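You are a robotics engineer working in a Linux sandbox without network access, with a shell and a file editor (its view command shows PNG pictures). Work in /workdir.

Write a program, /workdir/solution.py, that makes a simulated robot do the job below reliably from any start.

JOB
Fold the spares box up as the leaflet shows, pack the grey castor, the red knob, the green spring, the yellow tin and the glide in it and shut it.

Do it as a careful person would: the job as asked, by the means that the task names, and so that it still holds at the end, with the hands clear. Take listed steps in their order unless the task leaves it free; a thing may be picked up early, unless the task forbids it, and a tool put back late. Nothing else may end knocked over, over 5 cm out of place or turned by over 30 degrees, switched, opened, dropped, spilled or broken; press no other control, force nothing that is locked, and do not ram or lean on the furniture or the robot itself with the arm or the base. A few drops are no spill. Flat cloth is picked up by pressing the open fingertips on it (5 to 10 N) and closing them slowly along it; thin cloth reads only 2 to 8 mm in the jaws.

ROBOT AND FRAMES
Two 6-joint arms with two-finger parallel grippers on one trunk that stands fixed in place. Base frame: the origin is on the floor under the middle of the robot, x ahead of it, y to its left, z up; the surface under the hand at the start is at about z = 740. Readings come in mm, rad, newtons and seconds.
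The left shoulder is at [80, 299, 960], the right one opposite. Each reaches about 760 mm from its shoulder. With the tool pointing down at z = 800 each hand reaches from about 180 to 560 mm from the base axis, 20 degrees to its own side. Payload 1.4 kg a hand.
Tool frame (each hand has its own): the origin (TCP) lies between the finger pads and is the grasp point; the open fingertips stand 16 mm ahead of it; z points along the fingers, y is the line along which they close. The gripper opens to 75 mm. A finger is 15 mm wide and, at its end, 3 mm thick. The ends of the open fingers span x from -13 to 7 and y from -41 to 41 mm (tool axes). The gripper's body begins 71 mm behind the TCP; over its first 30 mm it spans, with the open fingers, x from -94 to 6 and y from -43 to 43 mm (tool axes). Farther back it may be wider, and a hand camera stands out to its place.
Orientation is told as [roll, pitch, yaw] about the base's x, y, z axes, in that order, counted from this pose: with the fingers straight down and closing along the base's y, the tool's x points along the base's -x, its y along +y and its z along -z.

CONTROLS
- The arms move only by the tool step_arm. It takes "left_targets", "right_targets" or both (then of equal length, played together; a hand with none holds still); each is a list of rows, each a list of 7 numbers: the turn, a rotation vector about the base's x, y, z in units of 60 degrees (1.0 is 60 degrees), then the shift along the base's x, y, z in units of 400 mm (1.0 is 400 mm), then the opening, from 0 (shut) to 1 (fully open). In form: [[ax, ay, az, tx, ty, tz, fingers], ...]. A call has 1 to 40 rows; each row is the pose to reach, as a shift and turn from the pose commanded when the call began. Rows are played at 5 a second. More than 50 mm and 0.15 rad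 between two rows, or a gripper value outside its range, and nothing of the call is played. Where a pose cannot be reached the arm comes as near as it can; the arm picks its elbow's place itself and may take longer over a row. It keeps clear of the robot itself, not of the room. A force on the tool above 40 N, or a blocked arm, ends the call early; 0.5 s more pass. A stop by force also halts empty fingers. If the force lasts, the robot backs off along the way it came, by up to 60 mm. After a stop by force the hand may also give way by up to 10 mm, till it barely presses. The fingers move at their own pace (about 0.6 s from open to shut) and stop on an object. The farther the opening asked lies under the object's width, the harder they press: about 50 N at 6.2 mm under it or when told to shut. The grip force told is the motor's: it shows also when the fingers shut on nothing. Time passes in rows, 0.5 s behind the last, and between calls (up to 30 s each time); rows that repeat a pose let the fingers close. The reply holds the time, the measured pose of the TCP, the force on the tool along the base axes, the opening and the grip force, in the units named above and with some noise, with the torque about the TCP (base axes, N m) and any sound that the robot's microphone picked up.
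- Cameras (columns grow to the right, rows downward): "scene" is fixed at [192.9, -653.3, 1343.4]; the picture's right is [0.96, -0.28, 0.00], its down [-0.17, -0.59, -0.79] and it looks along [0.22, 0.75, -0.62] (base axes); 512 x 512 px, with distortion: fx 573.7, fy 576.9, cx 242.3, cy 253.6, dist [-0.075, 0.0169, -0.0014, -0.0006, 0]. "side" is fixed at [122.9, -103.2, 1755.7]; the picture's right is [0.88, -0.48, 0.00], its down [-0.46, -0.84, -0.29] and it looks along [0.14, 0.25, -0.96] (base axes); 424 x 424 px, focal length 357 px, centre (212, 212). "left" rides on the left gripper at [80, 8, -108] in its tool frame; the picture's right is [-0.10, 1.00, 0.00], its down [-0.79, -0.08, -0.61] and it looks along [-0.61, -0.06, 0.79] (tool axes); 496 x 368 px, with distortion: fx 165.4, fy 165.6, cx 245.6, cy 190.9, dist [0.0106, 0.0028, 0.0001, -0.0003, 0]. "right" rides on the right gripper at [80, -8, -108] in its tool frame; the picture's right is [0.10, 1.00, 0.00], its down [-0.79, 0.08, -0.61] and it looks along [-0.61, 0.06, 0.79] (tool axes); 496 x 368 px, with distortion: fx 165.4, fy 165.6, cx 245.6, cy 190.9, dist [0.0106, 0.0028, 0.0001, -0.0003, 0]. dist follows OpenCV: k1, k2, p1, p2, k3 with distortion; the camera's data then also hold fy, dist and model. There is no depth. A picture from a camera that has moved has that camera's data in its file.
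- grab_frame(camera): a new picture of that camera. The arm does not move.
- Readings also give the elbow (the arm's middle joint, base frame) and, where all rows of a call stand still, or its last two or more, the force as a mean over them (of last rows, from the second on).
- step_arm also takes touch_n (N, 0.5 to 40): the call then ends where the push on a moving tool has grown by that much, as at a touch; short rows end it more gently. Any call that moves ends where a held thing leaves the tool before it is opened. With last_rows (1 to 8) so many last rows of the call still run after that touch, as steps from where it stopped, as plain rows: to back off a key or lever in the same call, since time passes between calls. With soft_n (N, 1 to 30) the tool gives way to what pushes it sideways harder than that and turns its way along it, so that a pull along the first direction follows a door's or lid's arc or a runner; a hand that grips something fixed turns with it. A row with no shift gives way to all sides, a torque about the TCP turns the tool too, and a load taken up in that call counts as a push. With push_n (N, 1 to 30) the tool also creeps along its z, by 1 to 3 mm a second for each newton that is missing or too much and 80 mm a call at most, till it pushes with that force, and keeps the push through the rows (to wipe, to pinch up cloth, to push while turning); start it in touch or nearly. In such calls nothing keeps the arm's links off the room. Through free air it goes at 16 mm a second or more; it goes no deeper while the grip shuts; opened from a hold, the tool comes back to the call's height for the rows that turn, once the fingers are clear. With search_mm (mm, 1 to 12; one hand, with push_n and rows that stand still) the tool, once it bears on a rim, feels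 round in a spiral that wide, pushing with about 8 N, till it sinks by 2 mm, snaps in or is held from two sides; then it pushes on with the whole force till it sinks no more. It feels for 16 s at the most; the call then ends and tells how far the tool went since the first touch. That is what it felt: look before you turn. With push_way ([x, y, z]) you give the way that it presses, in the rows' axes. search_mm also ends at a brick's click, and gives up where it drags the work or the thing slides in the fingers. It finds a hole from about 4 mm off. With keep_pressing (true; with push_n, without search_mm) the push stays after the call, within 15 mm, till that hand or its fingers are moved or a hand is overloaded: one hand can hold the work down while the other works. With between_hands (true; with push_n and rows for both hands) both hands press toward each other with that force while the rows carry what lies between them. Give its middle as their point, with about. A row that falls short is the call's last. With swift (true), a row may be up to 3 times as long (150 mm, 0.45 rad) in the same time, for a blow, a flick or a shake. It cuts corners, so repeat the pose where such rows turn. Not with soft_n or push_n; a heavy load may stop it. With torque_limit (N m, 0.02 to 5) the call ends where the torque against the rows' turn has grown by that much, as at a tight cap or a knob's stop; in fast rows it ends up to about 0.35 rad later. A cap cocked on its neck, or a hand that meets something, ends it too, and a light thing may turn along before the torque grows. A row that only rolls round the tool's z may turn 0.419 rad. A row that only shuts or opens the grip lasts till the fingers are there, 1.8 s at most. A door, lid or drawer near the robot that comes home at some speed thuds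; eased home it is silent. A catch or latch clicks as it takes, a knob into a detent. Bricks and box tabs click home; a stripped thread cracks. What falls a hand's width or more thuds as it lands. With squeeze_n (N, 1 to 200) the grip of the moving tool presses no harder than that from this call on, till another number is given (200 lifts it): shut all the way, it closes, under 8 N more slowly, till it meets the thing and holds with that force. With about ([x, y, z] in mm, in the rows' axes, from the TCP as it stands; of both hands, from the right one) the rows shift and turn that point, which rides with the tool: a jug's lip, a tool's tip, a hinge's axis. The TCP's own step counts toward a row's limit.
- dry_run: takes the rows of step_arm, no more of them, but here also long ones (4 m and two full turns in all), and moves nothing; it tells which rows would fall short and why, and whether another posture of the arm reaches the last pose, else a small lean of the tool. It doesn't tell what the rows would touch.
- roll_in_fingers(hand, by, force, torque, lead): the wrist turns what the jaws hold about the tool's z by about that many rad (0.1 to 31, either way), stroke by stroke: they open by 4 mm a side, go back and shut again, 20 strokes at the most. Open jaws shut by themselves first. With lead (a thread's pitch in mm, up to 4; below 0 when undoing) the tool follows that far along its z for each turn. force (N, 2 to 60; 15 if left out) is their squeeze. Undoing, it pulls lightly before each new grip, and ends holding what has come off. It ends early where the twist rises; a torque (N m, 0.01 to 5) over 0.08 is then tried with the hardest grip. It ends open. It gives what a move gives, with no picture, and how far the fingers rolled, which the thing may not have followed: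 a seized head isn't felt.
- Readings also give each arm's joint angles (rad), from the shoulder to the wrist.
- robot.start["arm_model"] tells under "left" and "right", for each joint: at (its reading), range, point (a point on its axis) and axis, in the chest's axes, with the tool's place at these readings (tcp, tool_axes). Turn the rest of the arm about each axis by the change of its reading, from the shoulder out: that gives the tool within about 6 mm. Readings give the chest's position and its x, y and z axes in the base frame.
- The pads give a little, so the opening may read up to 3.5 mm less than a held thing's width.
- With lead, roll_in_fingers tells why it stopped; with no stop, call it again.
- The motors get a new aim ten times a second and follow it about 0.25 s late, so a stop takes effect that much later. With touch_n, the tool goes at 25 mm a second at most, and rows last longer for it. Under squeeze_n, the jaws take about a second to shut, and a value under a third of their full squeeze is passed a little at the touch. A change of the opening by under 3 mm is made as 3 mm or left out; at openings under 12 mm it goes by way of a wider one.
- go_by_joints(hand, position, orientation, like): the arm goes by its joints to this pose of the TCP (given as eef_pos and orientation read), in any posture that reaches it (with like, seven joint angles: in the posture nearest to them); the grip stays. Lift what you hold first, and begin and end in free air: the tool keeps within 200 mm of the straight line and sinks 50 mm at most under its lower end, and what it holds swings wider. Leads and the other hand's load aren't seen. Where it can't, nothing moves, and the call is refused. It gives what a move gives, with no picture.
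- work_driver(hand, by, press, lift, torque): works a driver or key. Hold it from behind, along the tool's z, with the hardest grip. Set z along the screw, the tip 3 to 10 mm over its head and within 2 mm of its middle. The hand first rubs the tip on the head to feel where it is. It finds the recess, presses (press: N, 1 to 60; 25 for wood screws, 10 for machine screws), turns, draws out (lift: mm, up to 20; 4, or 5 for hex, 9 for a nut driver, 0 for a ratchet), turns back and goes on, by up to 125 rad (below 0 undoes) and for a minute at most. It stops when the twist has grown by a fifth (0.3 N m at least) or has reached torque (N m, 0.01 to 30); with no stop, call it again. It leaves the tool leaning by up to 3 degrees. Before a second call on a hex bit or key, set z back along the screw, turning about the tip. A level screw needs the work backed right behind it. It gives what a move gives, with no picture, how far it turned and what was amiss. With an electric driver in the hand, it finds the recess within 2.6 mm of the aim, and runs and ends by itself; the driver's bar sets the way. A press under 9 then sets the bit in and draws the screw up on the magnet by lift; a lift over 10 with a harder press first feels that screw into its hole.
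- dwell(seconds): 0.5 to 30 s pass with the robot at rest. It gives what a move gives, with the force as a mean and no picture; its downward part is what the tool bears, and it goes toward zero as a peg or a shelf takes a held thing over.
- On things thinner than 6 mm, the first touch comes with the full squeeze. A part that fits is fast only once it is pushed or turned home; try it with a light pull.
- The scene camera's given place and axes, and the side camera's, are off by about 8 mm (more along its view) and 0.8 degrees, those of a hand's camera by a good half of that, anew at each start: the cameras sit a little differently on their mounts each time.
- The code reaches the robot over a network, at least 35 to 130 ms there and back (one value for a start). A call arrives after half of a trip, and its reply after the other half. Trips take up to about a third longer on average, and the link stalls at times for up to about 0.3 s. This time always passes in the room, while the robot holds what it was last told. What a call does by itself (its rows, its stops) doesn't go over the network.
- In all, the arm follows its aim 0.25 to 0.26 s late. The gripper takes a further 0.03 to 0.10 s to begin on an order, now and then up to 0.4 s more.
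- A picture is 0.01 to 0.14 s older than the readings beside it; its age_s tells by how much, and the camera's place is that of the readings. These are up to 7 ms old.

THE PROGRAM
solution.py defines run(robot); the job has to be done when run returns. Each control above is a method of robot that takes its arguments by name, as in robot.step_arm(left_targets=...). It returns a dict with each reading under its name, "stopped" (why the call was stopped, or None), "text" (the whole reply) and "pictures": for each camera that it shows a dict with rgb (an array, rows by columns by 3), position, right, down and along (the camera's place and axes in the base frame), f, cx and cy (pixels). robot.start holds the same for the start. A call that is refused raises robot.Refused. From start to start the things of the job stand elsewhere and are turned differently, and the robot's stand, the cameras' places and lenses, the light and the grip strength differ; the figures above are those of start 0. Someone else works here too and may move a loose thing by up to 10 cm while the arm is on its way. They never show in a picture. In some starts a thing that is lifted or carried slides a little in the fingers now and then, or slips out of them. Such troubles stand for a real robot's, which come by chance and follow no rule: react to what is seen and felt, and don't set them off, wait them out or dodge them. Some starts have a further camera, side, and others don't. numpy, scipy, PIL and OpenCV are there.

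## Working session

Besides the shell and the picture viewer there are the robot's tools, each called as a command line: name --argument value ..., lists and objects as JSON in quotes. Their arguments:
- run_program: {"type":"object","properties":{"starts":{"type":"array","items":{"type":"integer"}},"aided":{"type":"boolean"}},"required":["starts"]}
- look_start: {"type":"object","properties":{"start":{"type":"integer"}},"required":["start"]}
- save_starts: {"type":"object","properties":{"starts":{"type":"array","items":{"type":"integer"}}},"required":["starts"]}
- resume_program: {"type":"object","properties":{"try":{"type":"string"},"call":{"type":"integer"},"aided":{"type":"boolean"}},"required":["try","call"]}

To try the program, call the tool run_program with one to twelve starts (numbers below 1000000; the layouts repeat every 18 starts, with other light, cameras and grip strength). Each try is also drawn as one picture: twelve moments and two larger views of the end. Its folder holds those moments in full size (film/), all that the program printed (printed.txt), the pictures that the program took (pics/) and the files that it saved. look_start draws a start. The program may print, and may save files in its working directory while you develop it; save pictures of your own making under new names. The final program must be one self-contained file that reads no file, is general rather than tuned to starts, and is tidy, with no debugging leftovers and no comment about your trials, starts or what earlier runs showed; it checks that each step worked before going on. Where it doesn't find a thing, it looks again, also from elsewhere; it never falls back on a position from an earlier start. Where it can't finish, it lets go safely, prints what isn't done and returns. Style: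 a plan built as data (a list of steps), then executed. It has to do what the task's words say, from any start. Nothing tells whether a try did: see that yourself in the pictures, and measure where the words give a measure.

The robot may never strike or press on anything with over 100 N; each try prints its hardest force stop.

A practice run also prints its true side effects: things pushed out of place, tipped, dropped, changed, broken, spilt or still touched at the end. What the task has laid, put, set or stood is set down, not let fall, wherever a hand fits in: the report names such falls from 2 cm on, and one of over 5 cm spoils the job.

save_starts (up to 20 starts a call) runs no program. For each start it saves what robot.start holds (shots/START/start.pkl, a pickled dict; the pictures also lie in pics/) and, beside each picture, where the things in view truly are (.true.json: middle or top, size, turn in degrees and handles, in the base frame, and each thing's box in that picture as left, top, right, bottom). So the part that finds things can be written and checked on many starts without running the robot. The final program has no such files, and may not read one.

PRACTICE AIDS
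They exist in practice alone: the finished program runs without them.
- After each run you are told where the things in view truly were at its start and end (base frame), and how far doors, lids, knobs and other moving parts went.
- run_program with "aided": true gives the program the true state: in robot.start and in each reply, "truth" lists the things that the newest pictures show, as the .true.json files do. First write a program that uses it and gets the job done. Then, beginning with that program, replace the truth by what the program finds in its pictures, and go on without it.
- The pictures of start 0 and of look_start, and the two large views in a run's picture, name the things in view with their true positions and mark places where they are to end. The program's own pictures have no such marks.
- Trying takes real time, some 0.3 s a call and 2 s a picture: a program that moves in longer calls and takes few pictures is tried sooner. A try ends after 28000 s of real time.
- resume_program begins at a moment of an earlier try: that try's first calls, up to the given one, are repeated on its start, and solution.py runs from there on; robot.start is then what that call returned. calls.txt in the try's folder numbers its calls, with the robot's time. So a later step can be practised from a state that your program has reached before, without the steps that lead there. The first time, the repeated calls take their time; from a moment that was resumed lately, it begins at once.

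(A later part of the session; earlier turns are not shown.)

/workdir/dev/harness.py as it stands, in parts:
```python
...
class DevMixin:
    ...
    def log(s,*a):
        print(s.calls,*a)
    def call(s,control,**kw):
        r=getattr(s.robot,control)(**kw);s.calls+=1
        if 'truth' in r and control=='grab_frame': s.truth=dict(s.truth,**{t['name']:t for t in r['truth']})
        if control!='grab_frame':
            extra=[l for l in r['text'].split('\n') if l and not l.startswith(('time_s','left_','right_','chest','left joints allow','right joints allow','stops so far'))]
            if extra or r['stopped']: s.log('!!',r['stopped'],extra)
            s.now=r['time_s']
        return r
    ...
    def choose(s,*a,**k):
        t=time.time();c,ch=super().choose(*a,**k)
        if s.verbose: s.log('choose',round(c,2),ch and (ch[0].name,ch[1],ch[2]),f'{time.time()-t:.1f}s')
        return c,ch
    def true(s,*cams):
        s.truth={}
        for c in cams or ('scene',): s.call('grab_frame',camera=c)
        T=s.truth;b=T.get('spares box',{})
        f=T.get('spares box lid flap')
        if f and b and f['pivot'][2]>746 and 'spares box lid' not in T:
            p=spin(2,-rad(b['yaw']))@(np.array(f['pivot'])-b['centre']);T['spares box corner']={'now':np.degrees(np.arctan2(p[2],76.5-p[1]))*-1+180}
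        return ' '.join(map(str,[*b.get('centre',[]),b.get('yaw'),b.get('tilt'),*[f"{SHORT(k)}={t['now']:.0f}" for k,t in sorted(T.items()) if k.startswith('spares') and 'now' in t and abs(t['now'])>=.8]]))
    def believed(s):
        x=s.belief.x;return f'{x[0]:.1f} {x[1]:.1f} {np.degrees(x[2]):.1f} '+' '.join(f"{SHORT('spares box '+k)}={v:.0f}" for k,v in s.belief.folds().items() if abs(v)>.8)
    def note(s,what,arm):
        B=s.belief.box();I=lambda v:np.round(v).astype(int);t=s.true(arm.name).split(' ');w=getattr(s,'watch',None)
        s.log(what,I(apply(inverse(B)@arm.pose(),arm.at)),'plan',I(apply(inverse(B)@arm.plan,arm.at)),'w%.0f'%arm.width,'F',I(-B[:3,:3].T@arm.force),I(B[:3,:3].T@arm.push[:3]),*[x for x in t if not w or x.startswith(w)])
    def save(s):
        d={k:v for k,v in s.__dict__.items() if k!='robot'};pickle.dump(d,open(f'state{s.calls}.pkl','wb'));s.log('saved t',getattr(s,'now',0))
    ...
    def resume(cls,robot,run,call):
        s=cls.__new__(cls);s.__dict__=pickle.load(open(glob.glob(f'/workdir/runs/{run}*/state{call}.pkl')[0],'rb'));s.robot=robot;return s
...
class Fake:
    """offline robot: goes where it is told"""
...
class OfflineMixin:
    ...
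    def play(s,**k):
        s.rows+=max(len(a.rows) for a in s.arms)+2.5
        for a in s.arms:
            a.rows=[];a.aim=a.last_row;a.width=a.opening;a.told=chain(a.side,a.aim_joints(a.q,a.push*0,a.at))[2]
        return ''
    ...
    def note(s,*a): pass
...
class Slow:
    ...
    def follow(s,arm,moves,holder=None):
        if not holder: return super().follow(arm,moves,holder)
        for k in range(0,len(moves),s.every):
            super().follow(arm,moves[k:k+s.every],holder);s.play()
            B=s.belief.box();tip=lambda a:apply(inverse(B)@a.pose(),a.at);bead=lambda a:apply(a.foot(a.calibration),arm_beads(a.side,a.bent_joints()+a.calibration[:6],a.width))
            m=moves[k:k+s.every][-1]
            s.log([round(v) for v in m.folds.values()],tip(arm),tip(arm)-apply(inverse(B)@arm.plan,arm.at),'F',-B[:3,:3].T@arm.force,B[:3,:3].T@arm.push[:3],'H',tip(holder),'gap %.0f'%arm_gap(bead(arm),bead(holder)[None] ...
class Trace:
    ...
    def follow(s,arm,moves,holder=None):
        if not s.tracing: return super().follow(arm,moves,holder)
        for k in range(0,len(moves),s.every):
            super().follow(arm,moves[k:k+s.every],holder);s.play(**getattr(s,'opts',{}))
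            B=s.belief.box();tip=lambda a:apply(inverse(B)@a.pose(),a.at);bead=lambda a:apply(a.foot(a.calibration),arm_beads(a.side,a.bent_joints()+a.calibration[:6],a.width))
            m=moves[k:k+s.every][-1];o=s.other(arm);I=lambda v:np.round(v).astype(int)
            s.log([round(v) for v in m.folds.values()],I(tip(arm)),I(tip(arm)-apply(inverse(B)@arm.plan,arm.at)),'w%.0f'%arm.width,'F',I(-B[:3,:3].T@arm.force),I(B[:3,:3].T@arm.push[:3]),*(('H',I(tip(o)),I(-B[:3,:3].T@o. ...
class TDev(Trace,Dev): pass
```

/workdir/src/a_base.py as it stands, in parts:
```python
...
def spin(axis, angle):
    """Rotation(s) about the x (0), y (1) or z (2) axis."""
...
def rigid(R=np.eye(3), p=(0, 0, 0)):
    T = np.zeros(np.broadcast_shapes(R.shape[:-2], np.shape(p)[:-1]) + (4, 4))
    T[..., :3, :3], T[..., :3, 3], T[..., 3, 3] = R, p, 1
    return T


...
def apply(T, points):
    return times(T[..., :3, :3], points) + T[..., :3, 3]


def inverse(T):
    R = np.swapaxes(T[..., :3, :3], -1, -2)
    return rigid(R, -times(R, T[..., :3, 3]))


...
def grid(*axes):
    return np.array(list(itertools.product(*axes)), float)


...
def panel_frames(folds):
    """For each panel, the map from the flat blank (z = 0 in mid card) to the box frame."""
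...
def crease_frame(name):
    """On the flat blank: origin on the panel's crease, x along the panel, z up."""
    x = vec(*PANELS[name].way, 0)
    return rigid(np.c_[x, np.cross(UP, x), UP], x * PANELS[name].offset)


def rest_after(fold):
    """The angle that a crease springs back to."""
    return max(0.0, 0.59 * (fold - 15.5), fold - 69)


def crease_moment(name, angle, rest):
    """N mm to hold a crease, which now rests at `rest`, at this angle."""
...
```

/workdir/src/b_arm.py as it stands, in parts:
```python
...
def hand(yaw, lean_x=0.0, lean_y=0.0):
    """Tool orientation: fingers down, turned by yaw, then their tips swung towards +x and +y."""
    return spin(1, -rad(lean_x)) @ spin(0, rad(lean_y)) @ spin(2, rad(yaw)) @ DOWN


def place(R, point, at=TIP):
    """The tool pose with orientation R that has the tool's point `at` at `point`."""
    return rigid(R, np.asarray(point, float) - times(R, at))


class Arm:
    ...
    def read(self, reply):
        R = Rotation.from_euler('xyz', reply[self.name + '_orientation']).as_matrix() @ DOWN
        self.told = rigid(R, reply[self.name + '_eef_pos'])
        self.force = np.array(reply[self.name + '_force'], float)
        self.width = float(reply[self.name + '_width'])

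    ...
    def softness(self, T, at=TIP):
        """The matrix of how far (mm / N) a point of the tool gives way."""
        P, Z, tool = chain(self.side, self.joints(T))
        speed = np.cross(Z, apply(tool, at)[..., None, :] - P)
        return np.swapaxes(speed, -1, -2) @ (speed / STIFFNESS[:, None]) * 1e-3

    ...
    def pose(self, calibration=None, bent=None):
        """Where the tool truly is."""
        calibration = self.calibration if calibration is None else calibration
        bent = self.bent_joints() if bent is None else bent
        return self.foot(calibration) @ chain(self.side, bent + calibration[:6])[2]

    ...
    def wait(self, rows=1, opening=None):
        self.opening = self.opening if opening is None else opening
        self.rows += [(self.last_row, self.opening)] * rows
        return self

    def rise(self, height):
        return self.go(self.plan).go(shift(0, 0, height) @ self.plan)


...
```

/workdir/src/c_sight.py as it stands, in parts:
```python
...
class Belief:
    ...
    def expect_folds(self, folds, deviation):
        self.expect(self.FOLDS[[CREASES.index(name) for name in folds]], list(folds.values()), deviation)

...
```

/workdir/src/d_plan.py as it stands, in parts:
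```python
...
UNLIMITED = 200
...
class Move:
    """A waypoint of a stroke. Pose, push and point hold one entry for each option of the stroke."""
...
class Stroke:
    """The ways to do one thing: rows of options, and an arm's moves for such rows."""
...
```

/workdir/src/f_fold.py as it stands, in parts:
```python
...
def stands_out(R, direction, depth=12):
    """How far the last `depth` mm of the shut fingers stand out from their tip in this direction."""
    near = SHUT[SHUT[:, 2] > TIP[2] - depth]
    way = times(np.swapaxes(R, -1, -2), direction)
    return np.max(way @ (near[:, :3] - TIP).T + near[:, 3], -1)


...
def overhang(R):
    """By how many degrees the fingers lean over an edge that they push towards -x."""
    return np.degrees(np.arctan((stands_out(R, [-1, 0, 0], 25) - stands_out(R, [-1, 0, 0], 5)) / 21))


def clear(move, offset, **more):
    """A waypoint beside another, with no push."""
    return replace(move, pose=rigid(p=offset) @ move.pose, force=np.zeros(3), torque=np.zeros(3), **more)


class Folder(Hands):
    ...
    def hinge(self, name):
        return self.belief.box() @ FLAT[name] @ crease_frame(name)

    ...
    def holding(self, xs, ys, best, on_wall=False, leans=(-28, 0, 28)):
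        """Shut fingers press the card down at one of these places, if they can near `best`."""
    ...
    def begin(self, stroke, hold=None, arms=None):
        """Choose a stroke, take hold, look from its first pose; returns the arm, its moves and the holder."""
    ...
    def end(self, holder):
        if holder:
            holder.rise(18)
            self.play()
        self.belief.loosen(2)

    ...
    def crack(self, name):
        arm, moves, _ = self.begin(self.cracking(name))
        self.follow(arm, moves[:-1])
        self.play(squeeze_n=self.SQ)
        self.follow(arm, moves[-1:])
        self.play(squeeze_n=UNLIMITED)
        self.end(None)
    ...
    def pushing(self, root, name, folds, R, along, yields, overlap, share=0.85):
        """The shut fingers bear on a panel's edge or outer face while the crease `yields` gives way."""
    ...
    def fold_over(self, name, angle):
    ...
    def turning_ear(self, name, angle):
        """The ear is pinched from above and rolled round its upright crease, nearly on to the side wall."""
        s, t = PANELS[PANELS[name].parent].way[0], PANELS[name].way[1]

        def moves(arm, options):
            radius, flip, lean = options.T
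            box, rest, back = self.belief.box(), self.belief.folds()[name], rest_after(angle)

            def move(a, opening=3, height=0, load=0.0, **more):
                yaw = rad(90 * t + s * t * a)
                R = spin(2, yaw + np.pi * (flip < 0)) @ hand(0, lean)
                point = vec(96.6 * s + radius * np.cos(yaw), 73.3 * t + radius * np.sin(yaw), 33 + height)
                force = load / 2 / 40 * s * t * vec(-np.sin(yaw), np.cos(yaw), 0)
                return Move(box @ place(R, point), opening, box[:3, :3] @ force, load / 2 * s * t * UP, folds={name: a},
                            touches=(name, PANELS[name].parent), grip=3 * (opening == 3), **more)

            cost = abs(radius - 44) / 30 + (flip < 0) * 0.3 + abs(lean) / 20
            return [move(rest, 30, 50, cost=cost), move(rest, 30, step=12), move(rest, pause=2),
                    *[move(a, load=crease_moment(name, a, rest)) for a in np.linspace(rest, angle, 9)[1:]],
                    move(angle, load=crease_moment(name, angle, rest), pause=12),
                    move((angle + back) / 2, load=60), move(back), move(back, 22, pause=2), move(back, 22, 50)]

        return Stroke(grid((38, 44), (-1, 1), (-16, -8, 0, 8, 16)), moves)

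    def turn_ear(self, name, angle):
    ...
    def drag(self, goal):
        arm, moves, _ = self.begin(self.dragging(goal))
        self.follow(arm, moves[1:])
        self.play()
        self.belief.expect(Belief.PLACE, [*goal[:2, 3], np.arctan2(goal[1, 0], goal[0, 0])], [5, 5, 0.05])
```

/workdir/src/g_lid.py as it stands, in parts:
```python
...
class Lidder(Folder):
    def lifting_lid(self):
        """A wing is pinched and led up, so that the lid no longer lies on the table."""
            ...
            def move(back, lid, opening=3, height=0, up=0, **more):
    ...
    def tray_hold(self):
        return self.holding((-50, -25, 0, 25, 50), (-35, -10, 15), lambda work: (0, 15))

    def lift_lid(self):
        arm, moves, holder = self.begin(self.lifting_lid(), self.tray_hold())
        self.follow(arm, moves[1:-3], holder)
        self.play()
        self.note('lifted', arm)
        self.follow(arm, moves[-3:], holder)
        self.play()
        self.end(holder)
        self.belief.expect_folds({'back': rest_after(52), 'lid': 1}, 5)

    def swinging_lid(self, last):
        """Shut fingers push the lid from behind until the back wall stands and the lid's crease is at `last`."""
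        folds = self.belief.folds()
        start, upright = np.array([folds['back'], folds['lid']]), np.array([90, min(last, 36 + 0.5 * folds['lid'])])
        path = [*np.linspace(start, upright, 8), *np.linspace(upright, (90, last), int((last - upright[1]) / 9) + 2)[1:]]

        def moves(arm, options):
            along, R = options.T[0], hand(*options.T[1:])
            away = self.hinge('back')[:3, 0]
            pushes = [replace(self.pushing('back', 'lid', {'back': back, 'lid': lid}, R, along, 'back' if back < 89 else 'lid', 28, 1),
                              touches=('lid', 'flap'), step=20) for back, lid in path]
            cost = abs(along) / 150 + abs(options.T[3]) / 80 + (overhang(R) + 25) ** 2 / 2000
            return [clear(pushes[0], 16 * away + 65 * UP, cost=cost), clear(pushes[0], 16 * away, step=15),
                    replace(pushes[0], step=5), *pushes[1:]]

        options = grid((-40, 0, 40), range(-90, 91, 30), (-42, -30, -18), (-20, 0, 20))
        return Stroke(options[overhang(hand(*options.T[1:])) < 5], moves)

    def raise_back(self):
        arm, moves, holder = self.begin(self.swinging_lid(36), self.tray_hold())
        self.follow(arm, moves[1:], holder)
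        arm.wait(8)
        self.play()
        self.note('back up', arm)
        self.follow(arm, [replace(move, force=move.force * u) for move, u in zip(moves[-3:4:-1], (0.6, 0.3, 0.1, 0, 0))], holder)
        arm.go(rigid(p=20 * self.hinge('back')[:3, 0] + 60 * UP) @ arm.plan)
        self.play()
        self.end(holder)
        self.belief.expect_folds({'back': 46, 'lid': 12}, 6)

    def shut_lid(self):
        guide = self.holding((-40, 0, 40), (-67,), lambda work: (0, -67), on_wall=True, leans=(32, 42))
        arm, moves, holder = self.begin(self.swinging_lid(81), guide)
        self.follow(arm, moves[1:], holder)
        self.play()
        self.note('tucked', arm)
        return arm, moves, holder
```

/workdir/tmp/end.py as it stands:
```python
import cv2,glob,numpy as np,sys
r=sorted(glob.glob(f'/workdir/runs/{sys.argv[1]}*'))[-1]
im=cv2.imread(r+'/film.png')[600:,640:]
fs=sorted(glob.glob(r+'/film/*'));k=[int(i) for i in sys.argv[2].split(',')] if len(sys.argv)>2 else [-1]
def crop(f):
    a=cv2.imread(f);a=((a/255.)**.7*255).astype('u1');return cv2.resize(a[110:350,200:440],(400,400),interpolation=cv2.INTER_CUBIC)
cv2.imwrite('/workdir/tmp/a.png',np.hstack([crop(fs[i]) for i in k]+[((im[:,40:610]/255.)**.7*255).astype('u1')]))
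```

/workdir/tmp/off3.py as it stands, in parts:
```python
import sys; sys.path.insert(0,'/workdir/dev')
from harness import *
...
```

View /workdir/tmp/a.png

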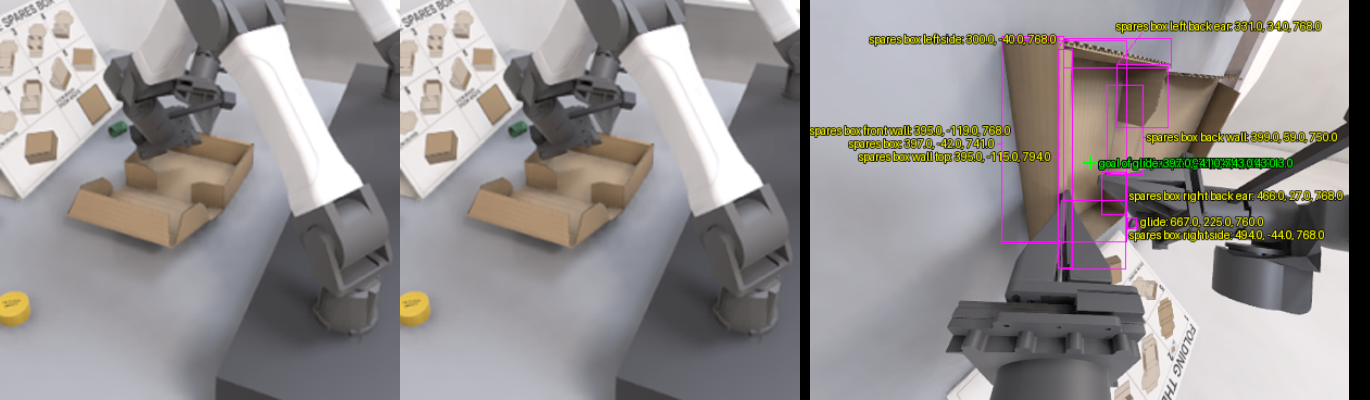

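```bash
cd /workdir; sed -i "s/clear(pushes\[0\], 16 \* away + 65 \* UP, cost=cost), clear(pushes\[0\], 16 \* away, step=15),/clear(pushes[0], 40 * away + 55 * UP, cost=cost), clear(pushes[0], 34 * away, step=15),/" src/g_lid.py
cat > solution.py <<'E'
import sys; sys.path.insert(0,'/workdir/dev')
from harness import *
def run(robot):
    J=TDev.resume(robot,'050',460);J.tracing=False;J.cam=None
    arm, moves, holder = J.begin(J.swinging_lid(36), J.tray_hold());J.log(J.believed())
    J.tracing=True;J.every=2;J.follow(arm, moves[1:], holder);J.tracing=False
    arm.wait(8);J.play()
    J.follow(arm, [replace(move, force=move.force * u) for move, u in zip(moves[-3:4:-1], (0.6, 0.3, 0.1, 0, 0))], holder)
    arm.go(rigid(p=20 * J.hinge('back')[:3, 0] + 60 * UP) @ arm.plan);J.play();J.end(holder)
    J.belief.expect_folds({'back': 46, 'lid': 12}, 6)
    J.log(J.true('right','left','scene'));J.save()
    J.shut_lid();J.log(J.believed());J.log(J.true('right','left','scene'));J.save()
E
```

```text
(no output)
```

resume_program --try "050_start4" --call 460 --aided true

```text
start 4: the program ran to its end; ended at 722 s after 31 calls; force stops 0; side effects: spares pack roll is still touched; spares pack lid is still touched; picture: runs/051_start4/film.png
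truly, at the start (base frame, mm): spares box middle [380.0, -38.0, 741.0], turned 2.0 degrees; grey castor middle [300.0, -300.0, 760.0], turned -85.0 degrees; spares box inside top [380.0, -37.0, 743.0], turned 2.0 degrees; red knob middle [263.0, -222.0, 756.0], turned -17.0 degrees; green spring middle [606.0, -134.0, 753.0], turned 162.0 degrees; yellow tin middle [490.0, 369.0, 751.0], turned 37.0 degrees; glide middle [667.0, 225.0, 760.0], turned 63.0 degrees; spares box wall top middle [386.0, -171.0, 741.0], turned to -0.0 degrees (shut 90.0, open 0.0); spares box front wall middle [384.0, -142.0, 741.0], turned to -0.0 degrees (shut 90.0, open 0.0); spares box inner wall middle [387.0, -201.0, 741.0], turned to -0.0 degrees (shut 90.0, open 0.0); spares box left front ear middle [262.0, -146.0, 741.0], turned to -0.0 degrees (shut 90.0, open 0.0); grey castor wheels middle [277.0, -302.0, 760.0], turned to -0.0 degrees (shut 0.0, open 360.0); spares box right front ear middle [507.0, -136.0, 741.0], turned to -0.0 degrees (shut 90.0, open 0.0); spares box left side middle [257.0, -43.0, 741.0], turned to 0.0 degrees (shut 90.0, open 0.0); spares box left lid wing middle [260.0, 162.0, 741.0], turned to 0.0 degrees (shut 90.0, open 0.0); spares box lid middle [373.0, 163.0, 741.0], turned to 0.0 degrees (shut 90.0, open 0.0)
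truly, at the end (base frame, mm): spares box middle [397.0, -42.0, 741.0], turned -1.0 degrees; grey castor middle [300.0, -300.0, 760.0], turned -85.0 degrees; spares box inside top [397.0, -40.0, 743.0], turned -1.0 degrees; red knob middle [263.0, -222.0, 756.0], turned -17.0 degrees; green spring middle [606.0, -134.0, 753.0], turned 162.0 degrees; yellow tin middle [490.0, 369.0, 751.0], turned 37.0 degrees; glide middle [667.0, 225.0, 760.0], turned 63.0 degrees; spares box wall top middle [395.0, -115.0, 794.0], turned to 89.9 degrees (shut 90.0, open 0.0); spares box lid flap middle [396.0, -106.0, 780.0], turned to 101.0 degrees (shut 90.0, open 0.0); spares box lid middle [397.0, -37.0, 798.0], turned to 86.4 degrees (shut 90.0, open 0.0); spares box front wall middle [395.0, -118.0, 768.0], turned to 90.5 degrees (shut 90.0, open 0.0); spares box left lid wing middle [305.0, -40.0, 778.0], turned to 91.2 degrees (shut 90.0, open 0.0); spares box right lid wing middle [485.0, -44.0, 779.0], turned to 101.5 degrees (shut 90.0, open 0.0); spares box left side middle [300.0, -40.0, 768.0], turned to 89.9 degrees (shut 90.0, open 0.0); spares box back wall middle [398.0, 34.0, 768.0], turned to 90.5 degrees (shut 90.0, open 0.0); spares box right side middle [494.0, -44.0, 768.0], turned to 89.3 degrees (shut 90.0, open 0.0)
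truly, parts that move: spares box wall top turns from 90 (shut) to 0 (open) degrees: -0 at the start, -0 to 89.9 on the way, 89.9 at the end; spares box front wall turns from 90 (shut) to 0 (open) degrees: -0 at the start, -0 to 90.5 on the way, 90.5 at the end; spares box inner wall turns from 90 (shut) to 0 (open) degrees: -0 at the start, -0 to 97.5 on the way, 89.4 at the end; spares box left front ear turns from 90 (shut) to 0 (open) degrees: -0 at the start, -0 to 90.1 on the way, 90.1 at the end; grey castor wheels turns from 0 (shut) to 360 (open) degrees: -0 at the start, -0 to -0 on the way, -0 at the end; spares box right front ear turns from 90 (shut) to 0 (open) degrees: -0 at the start, -0 to 89.6 on the way, 89.6 at the end; spares box left side turns from 90 (shut) to 0 (open) degrees: 0 at the start, 0 to 89.9 on the way, 89.9 at the end; spares box left lid wing turns from 90 (shut) to 0 (open) degrees: 0 at the start, 0 to 96.4 on the way, 91.2 at the end
460 choose 2.11 ('left', array([  0., -60., -42.,   0.]), array([-25., -10.,   0.,   0.,  28.])) 0.6s
465 398.0 -44.1 -0.6 front=90 top=80 inner=100 back=20 lid=-1 flap=100 Rside=90 Rbe=90 Rfe=87 Rwing=102 Lside=92 Lbe=94 Lfe=93 Lwing=94
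467 [22, 1] [ -2 247  48] [-2  1 -1] w0 F [-3 -2  2] [ 0 -1  0] H [-27 -11   7] [ -1   0 -21] g255 397 -42 741 -1 0 front=90 inner=97 Lbe=87 Lwing=91 Lside=90 flap=101 Rfe=90 wall top=82
469 [41, 11] [ -4 193 124] [-4 -1  1] w0 F [ 2 -1  2] [ 0 -2  0] H [-26 -12   7] [ -1  -1 -21] g202 397 -42 741 -1 0 front=90 inner=97 Lbe=87 Lfe=90 Lwing=91 Lside=90 lid=5 flap=101 wall top=82
471 [61, 21] [ -2 123 160] [-2 -2 -1] w0 F [ 0 -1  2] [ 0 -2  0] H [-26 -11   7] [  0   1 -21] g141 397 -42 741 -1 0 front=90 inner=97 Lbe=88 Lfe=90 Lwing=91 Lside=90 lid=8 flap=101 wall top=82
473 [80, 31] [ -4  44 165] [-4 -2  2] w0 F [ 6 -4 -1] [ 0 -3 -1] H [-26 -12   7] [  1   1 -22] g73 397 -42 741 -1 0 back=90 front=90 inner=97 Lbe=90 Lwing=91 Lside=90 lid=18 flap=101 wall top=82
475 [90, 36] [ -4   9 146] [-4 -1 -4] w0 F [ 4 -3 -1] [ 0 -3 -2] H [-26 -12   7] [  1   1 -22] g34 397 -42 741 -1 0 back=90 front=90 inner=97 Lbe=90 Lwing=91 Lside=90 lid=38 flap=101 wall top=82
481 397.0 -42.0 741.0 -1.0 0 back=43 front=90 inner=97 Lbe=87 Lfe=90 Lside=90 lid=17 flap=101 wall top=82
481 saved t 706.6
481 choose 1.19 ('left', array([  0., -60., -42.,   0.]), array([  0., -67.,   0.,   0.,  42.])) 0.4s
488 tucked [ -3 -33  69] plan [  0 -37  77] w0 F [ 1  1 -4] [ 0 -1 -4] flap=101
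488 396.6 -44.2 -1.2 front=90 top=80 inner=100 back=44 lid=16 flap=102 Rside=90 Rbe=90 Rfe=87 Rwing=102 Lside=92 Lbe=94 Lfe=93 Lwing=93
491 397.0 -42.0 741.0 -1.0 0 back=90 front=90 inner=89 Lwing=91 Lside=90 lid=86 flap=101 Rwing=102 Rside=89 wall top=90
491 saved t 721.2
```

```bash
cd /workdir; python tmp/end.py 051 -4,-1
```

```text
(no output)
```

View /workdir/tmp/a.png

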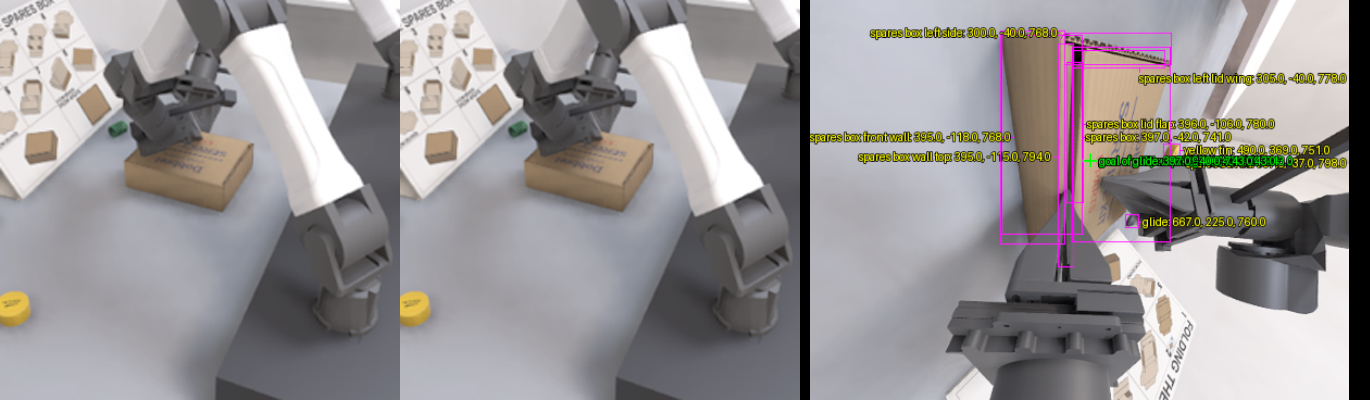

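```bash
cd /workdir; cat > solution.py <<'E'
import sys; sys.path.insert(0,'/workdir/dev')
from harness import *
def run(robot):
    J=TDev.resume(robot,'051',491);arm,holder=J.arms;B=J.belief.box()
    holder.go(holder.plan).go(rigid(p=B[:3,:3]@[0,-30,25])@holder.plan);J.play();J.log(J.true('right'))
    R=arm.plan[:3,:3]
    for f in (6,12,18):
        arm.go(place(R,apply(B,[0,-45,59])),[0,0,-f]).wait(3);J.play();J.note('press',arm);J.log(J.true('right'))
    J.call('dwell',seconds=10);J.save()
    arm.rise(60);J.play();J.log(J.true('right'))
    J.call('dwell',seconds=10);J.log(J.true('right','scene'))
E
```

```text
(no output)
```

resume_program --try "051_start4" --call 491 --aided true

```text
start 4: the program ran to its end; ended at 753 s after 17 calls; force stops 0; side effects: spares pack lid is still touched; picture: runs/052_start4/film.png
truly, at the start (base frame, mm): spares box middle [380.0, -38.0, 741.0], turned 2.0 degrees; grey castor middle [300.0, -300.0, 760.0], turned -85.0 degrees; spares box inside top [380.0, -37.0, 743.0], turned 2.0 degrees; red knob middle [263.0, -222.0, 756.0], turned -17.0 degrees; green spring middle [606.0, -134.0, 753.0], turned 162.0 degrees; yellow tin middle [490.0, 369.0, 751.0], turned 37.0 degrees; glide middle [667.0, 225.0, 760.0], turned 63.0 degrees; spares box wall top middle [386.0, -171.0, 741.0], turned to -0.0 degrees (shut 90.0, open 0.0); spares box front wall middle [384.0, -142.0, 741.0], turned to -0.0 degrees (shut 90.0, open 0.0); spares box inner wall middle [387.0, -201.0, 741.0], turned to -0.0 degrees (shut 90.0, open 0.0); spares box left front ear middle [262.0, -146.0, 741.0], turned to -0.0 degrees (shut 90.0, open 0.0); grey castor wheels middle [277.0, -302.0, 760.0],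 turned to -0.0 degrees (shut 0.0, open 360.0); spares box right front ear middle [507.0, -136.0, 741.0], turned to -0.0 degrees (shut 90.0, open 0.0); spares box left side middle [257.0, -43.0, 741.0], turned to 0.0 degrees (shut 90.0, open 0.0); spares box left lid wing middle [260.0, 162.0, 741.0], turned to 0.0 degrees (shut 90.0, open 0.0); spares box lid middle [373.0, 163.0, 741.0], turned to 0.0 degrees (shut 90.0, open 0.0)
truly, at the end (base frame, mm): spares box middle [401.0, -54.0, 741.0], turned -1.0 degrees; grey castor middle [300.0, -300.0, 760.0], turned -85.0 degrees; spares box inside top [401.0, -52.0, 743.0], turned -1.0 degrees; red knob middle [263.0, -222.0, 756.0], turned -17.0 degrees; green spring middle [606.0, -134.0, 753.0], turned 162.0 degrees; yellow tin middle [490.0, 369.0, 751.0], turned 37.0 degrees; glide middle [667.0, 225.0, 760.0], turned 63.0 degrees; spares box lid flap middle [400.0, -105.0, 840.0], turned to 101.1 degrees (shut 90.0, open 0.0); spares box wall top middle [400.0, -127.0, 795.0], turned to 89.9 degrees (shut 90.0, open 0.0); spares box lid middle [401.0, -36.0, 828.0], turned to 67.7 degrees (shut 90.0, open 0.0); spares box front wall middle [399.0, -131.0, 768.0], turned to 89.5 degrees (shut 90.0, open 0.0); spares box inner wall middle [400.0, -124.0, 768.0], turned to 89.3 degrees (shut 90.0, open 0.0); spares box left front ear middle [332.0, -126.0, 768.0], turned to 89.6 degrees (shut 90.0, open 0.0); spares box left lid wing middle [309.0, -46.0, 811.0], turned to 90.9 degrees (shut 90.0, open 0.0); spares box right lid wing middle [489.0, -49.0, 812.0], turned to 101.4 degrees (shut 90.0, open 0.0); spares box left side middle [304.0, -52.0, 768.0], turned to 89.8 degrees (shut 90.0, open 0.0)
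truly, parts that move: spares box wall top turns from 90 (shut) to 0 (open) degrees: -0 at the start, -0 to 89.9 on the way, 89.9 at the end; spares box front wall turns from 90 (shut) to 0 (open) degrees: -0 at the start, -0 to 90.5 on the way, 89.5 at the end; spares box inner wall turns from 90 (shut) to 0 (open) degrees: -0 at the start, -0 to 97.5 on the way, 89.3 at the end; spares box left front ear turns from 90 (shut) to 0 (open) degrees: -0 at the start, -0 to 90.1 on the way, 89.6 at the end; grey castor wheels turns from 0 (shut) to 360 (open) degrees: -0 at the start, -0 to -0 on the way, -0 at the end; spares box right front ear turns from 90 (shut) to 0 (open) degrees: -0 at the start, -0 to -0 on the way, -0 at the end; spares box left side turns from 90 (shut) to 0 (open) degrees: 0 at the start, 0 to 89.9 on the way, 89.8 at the end; spares box left lid wing turns from 90 (shut) to 0 (open) degrees: 0 at the start, 0 to 91.2 on the way, 90.9 at the end
493 397.0 -42.0 741.0 -1.0 0 front=90 inner=89 Lfe=90 Lwing=91 Lside=90 lid=87 flap=101 Rwing=102 wall top=90
495 press [  0 -41  57] plan [  0 -45  59] w0 F [ 2 -3 -8] [ 0  0 -6] flap=103
496 400.0 -48.0 741.0 -1.0 0 back=90 front=90 inner=89 Lfe=90 Lwing=91 Lside=90 lid=93 flap=103 Rwing=102 wall top=90
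498 press [  0 -41  57] plan [  0 -45  59] w0 F [  0  -3 -13] [  0   0 -12] flap=103
499 400.0 -49.0 741.0 -1.0 0 back=91 front=90 inner=89 Lfe=90 Lwing=91 Lside=90 lid=93 flap=103 Rwing=102 wall top=90
501 press [ -1 -42  58] plan [  0 -45  59] w0 F [  2  -6 -20] [  0   0 -18] flap=104
502 400.0 -49.0 741.0 -1.0 0 back=91 front=90 inner=89 Lfe=90 Lwing=91 Lside=90 lid=93 flap=104 Rwing=102 wall top=90
503 saved t 740.0
505 401.0 -54.0 741.0 -1.0 0 front=90 inner=89 Lfe=90 Lwing=91 Lside=90 lid=68 flap=101 Rwing=101 wall top=90
508 401.0 -54.0 741.0 -1.0 0 front=90 inner=89 Lfe=90 Lwing=91 Lside=90 lid=68 flap=101 Rwing=101 wall top=90
```

```bash
cd /workdir; python - <<'E'
s=open('src/g_lid.py').read()
s=s[:s.index("    def lift_lid(self):")]+'''    def lift_lid(self):
        arm, moves, holder = self.begin(self.lifting_lid(), self.tray_hold())
        self.follow(arm, moves[1:3], holder)
        self.play(squeeze_n=10)
        self.follow(arm, moves[3:-1], holder)
        self.play()
        self.follow(arm, moves[-1:], holder)
        self.play(squeeze_n=UNLIMITED)
        self.end(holder)
        self.belief.expect_folds({'back': rest_after(52), 'lid': 1}, 5)

    def on_lid(self, R, along, back, lid, deepest=80, share=1.0):
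        """The shut fingers bear on the lid from behind, the nearer its crease the farther it has come over."""
        overlap = np.interp(back + lid, [70, 115], [28, deepest])
        move = self.pushing('back', 'lid', {'back': back, 'lid': lid}, R, along, 'back' if back < 89 else 'lid', overlap, share)
        return replace(move, touches=('lid', 'flap'), step=20)

    def swinging_lid(self, last, deepest):
        """The lid is pushed until the back wall stands, and on until the lid's crease is at `last`."""
        folds = self.belief.folds()
        start, upright = np.array([folds['back'], folds['lid']]), np.array([90, min(last, 22 + folds['lid'])])
        path = [*np.linspace(start, upright, 7), *np.linspace(upright, (90, last), 3)[1:]]

        def moves(arm, options):
            along, R = options.T[0], hand(*options.T[1:])
            away, pushes = self.hinge('back')[:3, 0], [self.on_lid(R, along, *angles, deepest) for angles in path]
            cost = abs(along) / 100 + abs(options.T[3]) / 80 + (overhang(R) + 25) ** 2 / 2000
            return [clear(pushes[0], 40 * away + 55 * UP, cost=cost), clear(pushes[0], 34 * away, step=15),
                    replace(pushes[0], step=5), *pushes[1:]]

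        options = grid((-30, 0, 30), range(-90, 91, 30), (-42, -30, -18), (-20, 0, 20))
        return Stroke(options[overhang(hand(*options.T[1:])) < 5], moves)

    def raise_back(self):
        arm, moves, holder = self.begin(self.swinging_lid(36, 28), self.tray_hold())
        self.follow(arm, moves[1:], holder)
        arm.wait(8)
        self.play()
        self.note('back up', arm)
        self.follow(arm, [replace(move, force=move.force * u) for move, u in zip(moves[-3:4:-1], (0.6, 0.3, 0, 0))], holder)
        arm.go(rigid(p=20 * self.hinge('back')[:3, 0] + 60 * UP) @ arm.plan)
        self.play()
        self.end(holder)
        self.belief.expect_folds({'back': 44, 'lid': 14}, 6)

    def tucking(self, lid):
        """The side of the shut fingers folds the flap until its edge hangs just inside the front wall."""
        folds = self.belief.folds() | {'back': 90, 'lid': lid}

        def moves(arm, options):
            along, R, box = options.T[0], hand(*options.T[1:]), self.belief.box()
            forward = np.array([0, 1.0, 0])

            def move(flap):
                frame = panel_frames(folds | {'flap': flap})['flap'] @ crease_frame('flap')
                edge = apply(frame, [PANELS['flap'].width, 0, -HALF])
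                tip = edge + vec(along, -stands_out(R, forward, 18), -15)
                need = crease_moment('flap', flap, folds['flap']) / (frame[2, 3] - edge[2])
                return Move(box @ place(R, tip), 0, need * box[:3, 1], folds=folds | {'flap': flap}, step=6,
                            touches=('flap', 'lid', 'top', 'inner', 'front'))

            path = [move(flap) for flap in np.linspace(min(folds['flap'], 60), 103, 5)]
            cost = abs(along) / 60 + ((overhang(spin(2, np.pi / 2) @ R) + 3) / 10) ** 2 + abs(options.T[2]) / 60
            return [clear(path[0], -28 * box[:3, 1], cost=cost, touches=()), *path]

        return Stroke(grid((-30, 0, 30), range(-135, 181, 45), (-15, 0, 15), (0, 9, 18, 27)), moves)

    def steer(self, paths):
        """Play the arms' moves one by one, each time pushing the harder the farther a hand has stayed behind."""
        extra = dict.fromkeys(paths, 0.0)
        for moves in zip(*paths.values()):
            ways = {arm: move.force / max(np.linalg.norm(move.force), 1e-6) for arm, move in zip(paths, moves)}
            for (arm, way), move in zip(ways.items(), moves):
                size = np.clip(np.linalg.norm(move.force) + extra[arm], 0, 19)
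                self.follow(arm, [replace(move, force=size * way)])
            self.play()
            for arm, way in ways.items():
                lag = way @ (apply(arm.plan, arm.at) - apply(arm.pose(), arm.at))
                extra[arm] += 0.7 * lag / max(way @ arm.softness(arm.plan, arm.at) @ way, 0.5)
                self.note(f'steer {arm.name} lag {lag:.0f}', arm)

    def shut_lid(self):
        hold = self.holding((-40, 0, 40), (-71,), lambda work: (0, -71), on_wall=True, leans=(32, 42))
        arm, moves, tucker = self.begin(self.swinging_lid(45, 80), hold)
        local, box = inverse(self.hinge('back')) @ moves[0].pose, self.belief.box()

        def at(lid, share=1.0):
            return self.on_lid(local[:3, :3], apply(local, TIP)[1], 90, lid, share=share)

        self.follow(arm, moves[1:], tucker)
        self.play()
        self.note('half', arm)
        cost, choice = self.choose(self.tucking(62), arms=[tucker])
        tuck = self.tucking(62).moves(tucker, choice[1])
        tucker.go(tucker.plan).go(rigid(p=-45 * box[:3, 1] + 25 * UP) @ tucker.plan).go(tuck[0].pose)
        self.play()
        self.steer({arm: [at(54), at(62), at(62)]})
        self.save()
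        self.steer({arm: [at(62, share) for share in np.linspace(1, 1.5, 6)] + [at(lid, 1.8) for lid in (68, 74, 80, 84)],
                    tucker: tuck[1:] + tuck[-1:] + [replace(tuck[-1], force=tuck[-1].force * u) for u in (1, 0.6, 0.1, 0.01)]})
        tucker.go(tuck[0].pose)
        self.play()
        self.steer({arm: [at(90, 1.4), at(92, 1.6), at(92, 1.6)]})
        arm.rise(50)
        self.play()
'''
open('src/g_lid.py','w').write(s)
E
cat > solution.py <<'E'
import sys; sys.path.insert(0,'/workdir/dev')
from harness import *
def run(robot):
    J=TDev.resume(robot,'043',392);J.log(J.believed());J.log(J.true());J.watch=('flap','back','lid','Rbe')
    job(J)
def job(J):
    if J.belief.folds()['flap']<8: J.crack('flap');J.belief.expect_folds({'flap':18},6)
    J.fold_over('flap',110);J.log(J.true('right','left','scene'))
    J.belief.expect_folds({'right back ear':70},5);J.drag(rigid(spin(2,rad(-2)),[398,-45,740]))
    J.turn_ear('right back ear',162);J.log(J.true('right','left','scene'));J.save()
    J.lift_lid();J.log(J.true('right','left','scene'));J.save()
    J.raise_back();J.log(J.true('right','left','scene'));J.save()
    J.shut_lid();J.log(J.true('right','left','scene'));J.save()
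E
python - <<'E'
s=open('src/f_fold.py').read()
s=s.replace("cost = abs(radius - 44) / 30 + (flip < 0) * 0.3 + abs(lean) / 20","cost = abs(radius - 40) / 30 + (flip < 0) * 0.3 + abs(lean) / 20").replace("grid((38, 44), (-1, 1), (-16","grid((36, 41), (-1, 1), (-16")
s=s.replace("move(rest, 30, 50, cost=cost), move(rest, 30, step=12), move(rest, pause=2),","move(rest, 30, 50, cost=cost), move(rest, 30, step=12), move(rest, pause=4),")
open('src/f_fold.py','w').write(s)
E
cat > tmp/off3.py <<'E'
import sys; sys.path.insert(0,'/workdir/dev');sys.path.insert(0,'/workdir')
from harness import *
from solution import job
class O(OfflineMixin,Dev):
    def true(s,*a): return ''
    def save(s): pass
J=O.resume(Fake(),'043',392);J.log(J.believed())
job(J)
E
python tmp/off3.py
```

```text
392 424.8 -39.4 -5.2 front=90 top=80 inner=100 Rside=90 Rbe=92 Rfe=87 Rwing=102 Lside=92 Lbe=94 Lfe=93 Lwing=96
392 choose 0.36 ('left', array([31.7,  1. ,  0. , 47. ]), None) 0.1s
392 choose 2.06 ('left', array([ 31.7, -30. ,   0. ,   0. ]), array([-30., 175.,   0.,   0.,  28.])) 0.6s
392 
392 choose 0.0 ('right', array([ 0.,  0., -1.,  0.]), None) 0.1s
392 choose 5.14 ('left', array([41., -1.,  0.]), array([-50., 165.,  90.,  20.,  28.])) 0.5s
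392 
392 choose 0.98 ('left', array([ -1. , 220. ,   1. , -30. ,   0.5]), array([ 0., 15., 45.,  0., 28.])) 0.6s
392 
392 choose inf None 0.4sTraceback (most recent call last):
  File "/workdir/tmp/off3.py", line 8, in <module>
    job(J)
    ~~~^^^
  File "/workdir/solution.py", line 12, in job
    J.raise_back();J.log(J.true('right','left','scene'));J.save()
    ~~~~~~~~~~~~^^
  File "/workdir/src/g_lid.py", line 64, in raise_back
    arm, moves, holder = self.begin(self.swinging_lid(36, 28), self.tray_hold())
                         ~~~~~~~~~~^^^^^^^^^^^^^^^^^^^^^^^^^^^^^^^^^^^^^^^^^^^^^
  File "/workdir/src/f_fold.py", line 73, in begin
    raise Trouble('no room for the hands')
a_base.Trouble: no room for the hands
```

```bash
cd /workdir; sed -i "s/self.swinging_lid(36, 28)/self.swinging_lid(22, 28)/; s/{'back': 44, 'lid': 14}/{'back': 44, 'lid': 6}/" src/g_lid.py; sed -i "s/(-50, -25, 0, 25, 50), (-35, -10, 15), lambda work: (0, 15))/(-50, -25, 0, 25, 50), (-30, -10, 15), lambda work: (0, 15), leans=(0, 28, 38))/" src/g_lid.py; python tmp/off3.py
```

```text
392 424.8 -39.4 -5.2 front=90 top=80 inner=100 Rside=90 Rbe=92 Rfe=87 Rwing=102 Lside=92 Lbe=94 Lfe=93 Lwing=96
392 choose 0.36 ('left', array([31.7,  1. ,  0. , 47. ]), None) 0.1s
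392 choose 2.06 ('left', array([ 31.7, -30. ,   0. ,   0. ]), array([-30., 175.,   0.,   0.,  28.])) 0.6s
392 
392 choose 0.0 ('right', array([ 0.,  0., -1.,  0.]), None) 0.1s
392 choose 5.14 ('left', array([41., -1.,  0.]), array([-50., 165.,  90.,  20.,  28.])) 0.5s
392 
392 choose 0.98 ('left', array([ -1. , 220. ,   1. , -30. ,   0.5]), array([ 0., 15., 45.,  0., 28.])) 0.6s
392 
392 choose 2.24 ('left', array([  0., -30., -42.,   0.]), array([ 25.,  15., 135., -20.,  38.])) 0.5s
392 
392 choose 0.73 ('left', array([  0., -30., -42.,   0.]), array([  0., -71., -45.,   0.,  32.])) 0.3s
392 choose 0.09 ('right', array([  0., -45.,   0.,  27.]), None) 0.1s
392 
```

resume_program --try "043_start4" --call 392 --aided true

```text
start 4: the program crashed; ended at 638 s after 41 calls; force stops 0; side effects: spares pack lid is still touched; picture: runs/053_start4/film.png
truly, at the start (base frame, mm): spares box middle [380.0, -38.0, 741.0], turned 2.0 degrees; grey castor middle [300.0, -300.0, 760.0], turned -85.0 degrees; spares box inside top [380.0, -37.0, 743.0], turned 2.0 degrees; red knob middle [263.0, -222.0, 756.0], turned -17.0 degrees; green spring middle [606.0, -134.0, 753.0], turned 162.0 degrees; yellow tin middle [490.0, 369.0, 751.0], turned 37.0 degrees; glide middle [667.0, 225.0, 760.0], turned 63.0 degrees; spares box wall top middle [386.0, -171.0, 741.0], turned to -0.0 degrees (shut 90.0, open 0.0); spares box front wall middle [384.0, -142.0, 741.0], turned to -0.0 degrees (shut 90.0, open 0.0); spares box inner wall middle [387.0, -201.0, 741.0], turned to -0.0 degrees (shut 90.0, open 0.0); spares box left front ear middle [262.0, -146.0, 741.0], turned to -0.0 degrees (shut 90.0, open 0.0); grey castor wheels middle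 [277.0, -302.0, 760.0], turned to -0.0 degrees (shut 0.0, open 360.0); spares box right front ear middle [507.0, -136.0, 741.0], turned to -0.0 degrees (shut 90.0, open 0.0); spares box left side middle [257.0, -43.0, 741.0], turned to 0.0 degrees (shut 90.0, open 0.0); spares box left lid wing middle [260.0, 162.0, 741.0], turned to 0.0 degrees (shut 90.0, open 0.0); spares box lid middle [373.0, 163.0, 741.0], turned to 0.0 degrees (shut 90.0, open 0.0)
truly, at the end (base frame, mm): spares box middle [398.0, -45.0, 742.0], turned -2.0 degrees; grey castor middle [300.0, -300.0, 760.0], turned -85.0 degrees; spares box inside top [398.0, -44.0, 743.0], turned -2.0 degrees; red knob middle [263.0, -222.0, 756.0], turned -17.0 degrees; green spring middle [606.0, -134.0, 753.0], turned 162.0 degrees; yellow tin middle [490.0, 369.0, 751.0], turned 37.0 degrees; glide middle [667.0, 225.0, 760.0], turned 63.0 degrees; spares box lid middle [406.0, 156.0, 741.0], turned to 0.1 degrees (shut 90.0, open 0.0); spares box back wall middle [402.0, 58.0, 741.0], turned to -0.1 degrees (shut 90.0, open 0.0); spares box right back ear middle [470.0, 35.0, 768.0], turned to 70.1 degrees (shut 90.0, open 0.0); spares box left lid wing middle [315.0, 163.0, 762.0], turned to 91.2 degrees (shut 90.0, open 0.0); spares box right lid wing middle [494.0, 155.0, 761.0], turned to 101.6 degrees (shut 90.0, open 0.0); spares box lid flap middle [410.0, 239.0, 760.0], turned to 58.2 degrees (shut 90.0, open 0.0); spares box left back ear middle [334.0, 32.0, 768.0], turned to 87.0 degrees (shut 90.0, open 0.0); spares box right side middle [494.0, -49.0, 768.0], turned to 89.3 degrees (shut 90.0, open 0.0); spares box wall top middle [395.0, -119.0, 795.0], turned to 81.6 degrees (shut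 90.0, open 0.0)
truly, parts that move: spares box wall top turns from 90 (shut) to 0 (open) degrees: -0 at the start, -0 to 98.3 on the way, 81.6 at the end; spares box front wall turns from 90 (shut) to 0 (open) degrees: -0 at the start, -0.1 to 90.5 on the way, 89.5 at the end; spares box inner wall turns from 90 (shut) to 0 (open) degrees: -0 at the start, -0 to 103.6 on the way, 97.5 at the end; spares box left front ear turns from 90 (shut) to 0 (open) degrees: -0 at the start, -78.9 to 162.5 on the way, 89.6 at the end; grey castor wheels turns from 0 (shut) to 360 (open) degrees: -0 at the start, -0 to -0 on the way, -0 at the end; spares box right front ear turns from 90 (shut) to 0 (open) degrees: -0 at the start, -43.2 to 155.6 on the way, 89.6 at the end; spares box left side turns from 90 (shut) to 0 (open) degrees: 0 at the start, 0 to 161.5 on the way, 90 at the end; spares box left lid wing turns from 90 (shut) to 0 (open) degrees: 0 at the start, 0 to 172 on the way, 91.2 at the end
, None) 0.1s
398 choose 2.05 ('left', array([  0., -30.,   0.,   0.]), array([  0., 175.,   0.,   0.,  28.])) 0.6s
405 drive 21 share 1.0 [ -1 329   1] plan [  0 322   0] w0 F [-2 -4 -3] [ 0 -1  0] flap=24 Rbe=70
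407 drive 37 share 1.0 [ -1 317  11] plan [  0 323  10] w0 F [ 3 -6  0] [ 0 -7  1] flap=38 Rbe=70
409 drive 61 share 1.0 [ -1 300  24] plan [ -1 309  19] w0 F [-1 -7 -2] [ 0 -9  1] flap=67 Rbe=70
411 drive 28 share 1.0 [ -2 319   6] plan [  0 321   6] w0 F [ 0 -2  1] [ 0 -2  0] flap=32 Rbe=70
413 drive 57 share 1.0 [ -2 304  22] plan [ -2 313  16] w0 F [-2 -5 -1] [ 0 -9  1] flap=61 Rbe=70
415 drive 85 share 0.7 [ -2 285  28] plan [ -2 294  28] w0 F [-4 -4  1] [ 0 -7  1] flap=87 Rbe=70
417 drive 101 share 0.4 [ -2 275  29] plan [ -1 275  32] w0 F [-1 -4  1] [ 0 -6 -1] flap=103 Rbe=70
419 drive 111 share 0.4 [ -2 268  29] plan [ -1 269  32] w0 F [-1 -5  2] [ 0 -6 -2] flap=116 Rbe=70
424 422.0 -39.0 742.0 -5.0 0 Lbe=87 Lwing=91 Lside=90 flap=58 Rbe=70 Rwing=102 Rside=89
424 choose 0.0 ('right', array([ 0.,  0., -1.,  0.]), None) 0.1s
428 choose 4.44 ('right', array([41., -1., 16.]), array([  0., 165.,   0.,   0., -28.])) 1.1s
Traceback (most recent call last):
  File "solution.py", line 5, in run
    job(J)
    ~~~^^^
  File "solution.py", line 10, in job
    J.turn_ear('right back ear',162);J.log(J.true('right','left','scene'));J.save()
    ~~~~~~~~~~^^^^^^^^^^^^^^^^^^^^^^
  File "/workdir/src/f_fold.py", line 255, in turn_ear
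    self.follow(arm, moves[:-4])
    ~~~~~~~~~~~^^^^^^^^^^^^^^^^^
  File "/workdir/dev/harness.py", line 90, in follow
    if not s.tracing: return super().follow(arm,moves,holder)
                             ~~~~~~~~~~~~~~^^^^^^^^^^^^^^^^^^
  File "/workdir/src/d_plan.py", line 220, in follow
    arm.go(move.pose, move.push(), max(move.opening - move.grip, 0), np.array(move.at), move.step)
    ~~~~~~^^^^^^^^^^^^^^^^^^^^^^^^^^^^^^^^^^^^^^^^^^^^^^^^^^^^^^^^^^^^^^^^^^^^^^^^^^^^^^^^^^^^^^^^
  File "/workdir/src/b_arm.py", line 161, in go
    self.add(self.joints(pose), self.push + u * (push - self.push))
    ~~~~~~~~^^^^^^^^^^^^^^^^^^^^^^^^^^^^^^^^^^^^^^^^^^^^^^^^^^^^^^^
  File "/workdir/src/b_arm.py", line 144, in add
    raise Trouble(f'the {self.name} arm cannot reach')
a_base.Trouble: the right arm cannot reach
```

```bash
cd /workdir; grep -v -e drive -e steer runs/053_start4/printed.txt | cut -c1-200 | head -22; python tmp/end.py 053 -3,-1
```

```text
392 424.8 -39.4 -5.2 front=90 top=80 inner=100 Rside=90 Rbe=92 Rfe=87 Rwing=102 Lside=92 Lbe=94 Lfe=93 Lwing=96
393 422.0 -40.0 742.0 -5.0 0 Lbe=87 Lwing=91 Lside=90 Rbe=70 Rwing=102 Rside=89
393 choose 0.36 ('left', array([31.7,  1. ,  0. , 47. ]), None) 0.1s
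398 choose 2.05 ('left', array([  0., -30.,   0.,   0.]), array([  0., 175.,   0.,   0.,  28.])) 0.6s
424 422.0 -39.0 742.0 -5.0 0 Lbe=87 Lwing=91 Lside=90 flap=58 Rbe=70 Rwing=102 Rside=89
424 choose 0.0 ('right', array([ 0.,  0., -1.,  0.]), None) 0.1s
428 choose 4.44 ('right', array([41., -1., 16.]), array([  0., 165.,   0.,   0., -28.])) 1.1s
Traceback (most recent call last):
  File "solution.py", line 5, in run
    job(J)
    ~~~^^^
  File "solution.py", line 10, in job
    J.turn_ear('right back ear',162);J.log(J.true('right','left','scene'));J.save()
    ~~~~~~~~~~^^^^^^^^^^^^^^^^^^^^^^
  File "/workdir/src/f_fold.py", line 255, in turn_ear
    self.follow(arm, moves[:-4])
    ~~~~~~~~~~~^^^^^^^^^^^^^^^^^
  File "/workdir/dev/harness.py", line 90, in follow
```

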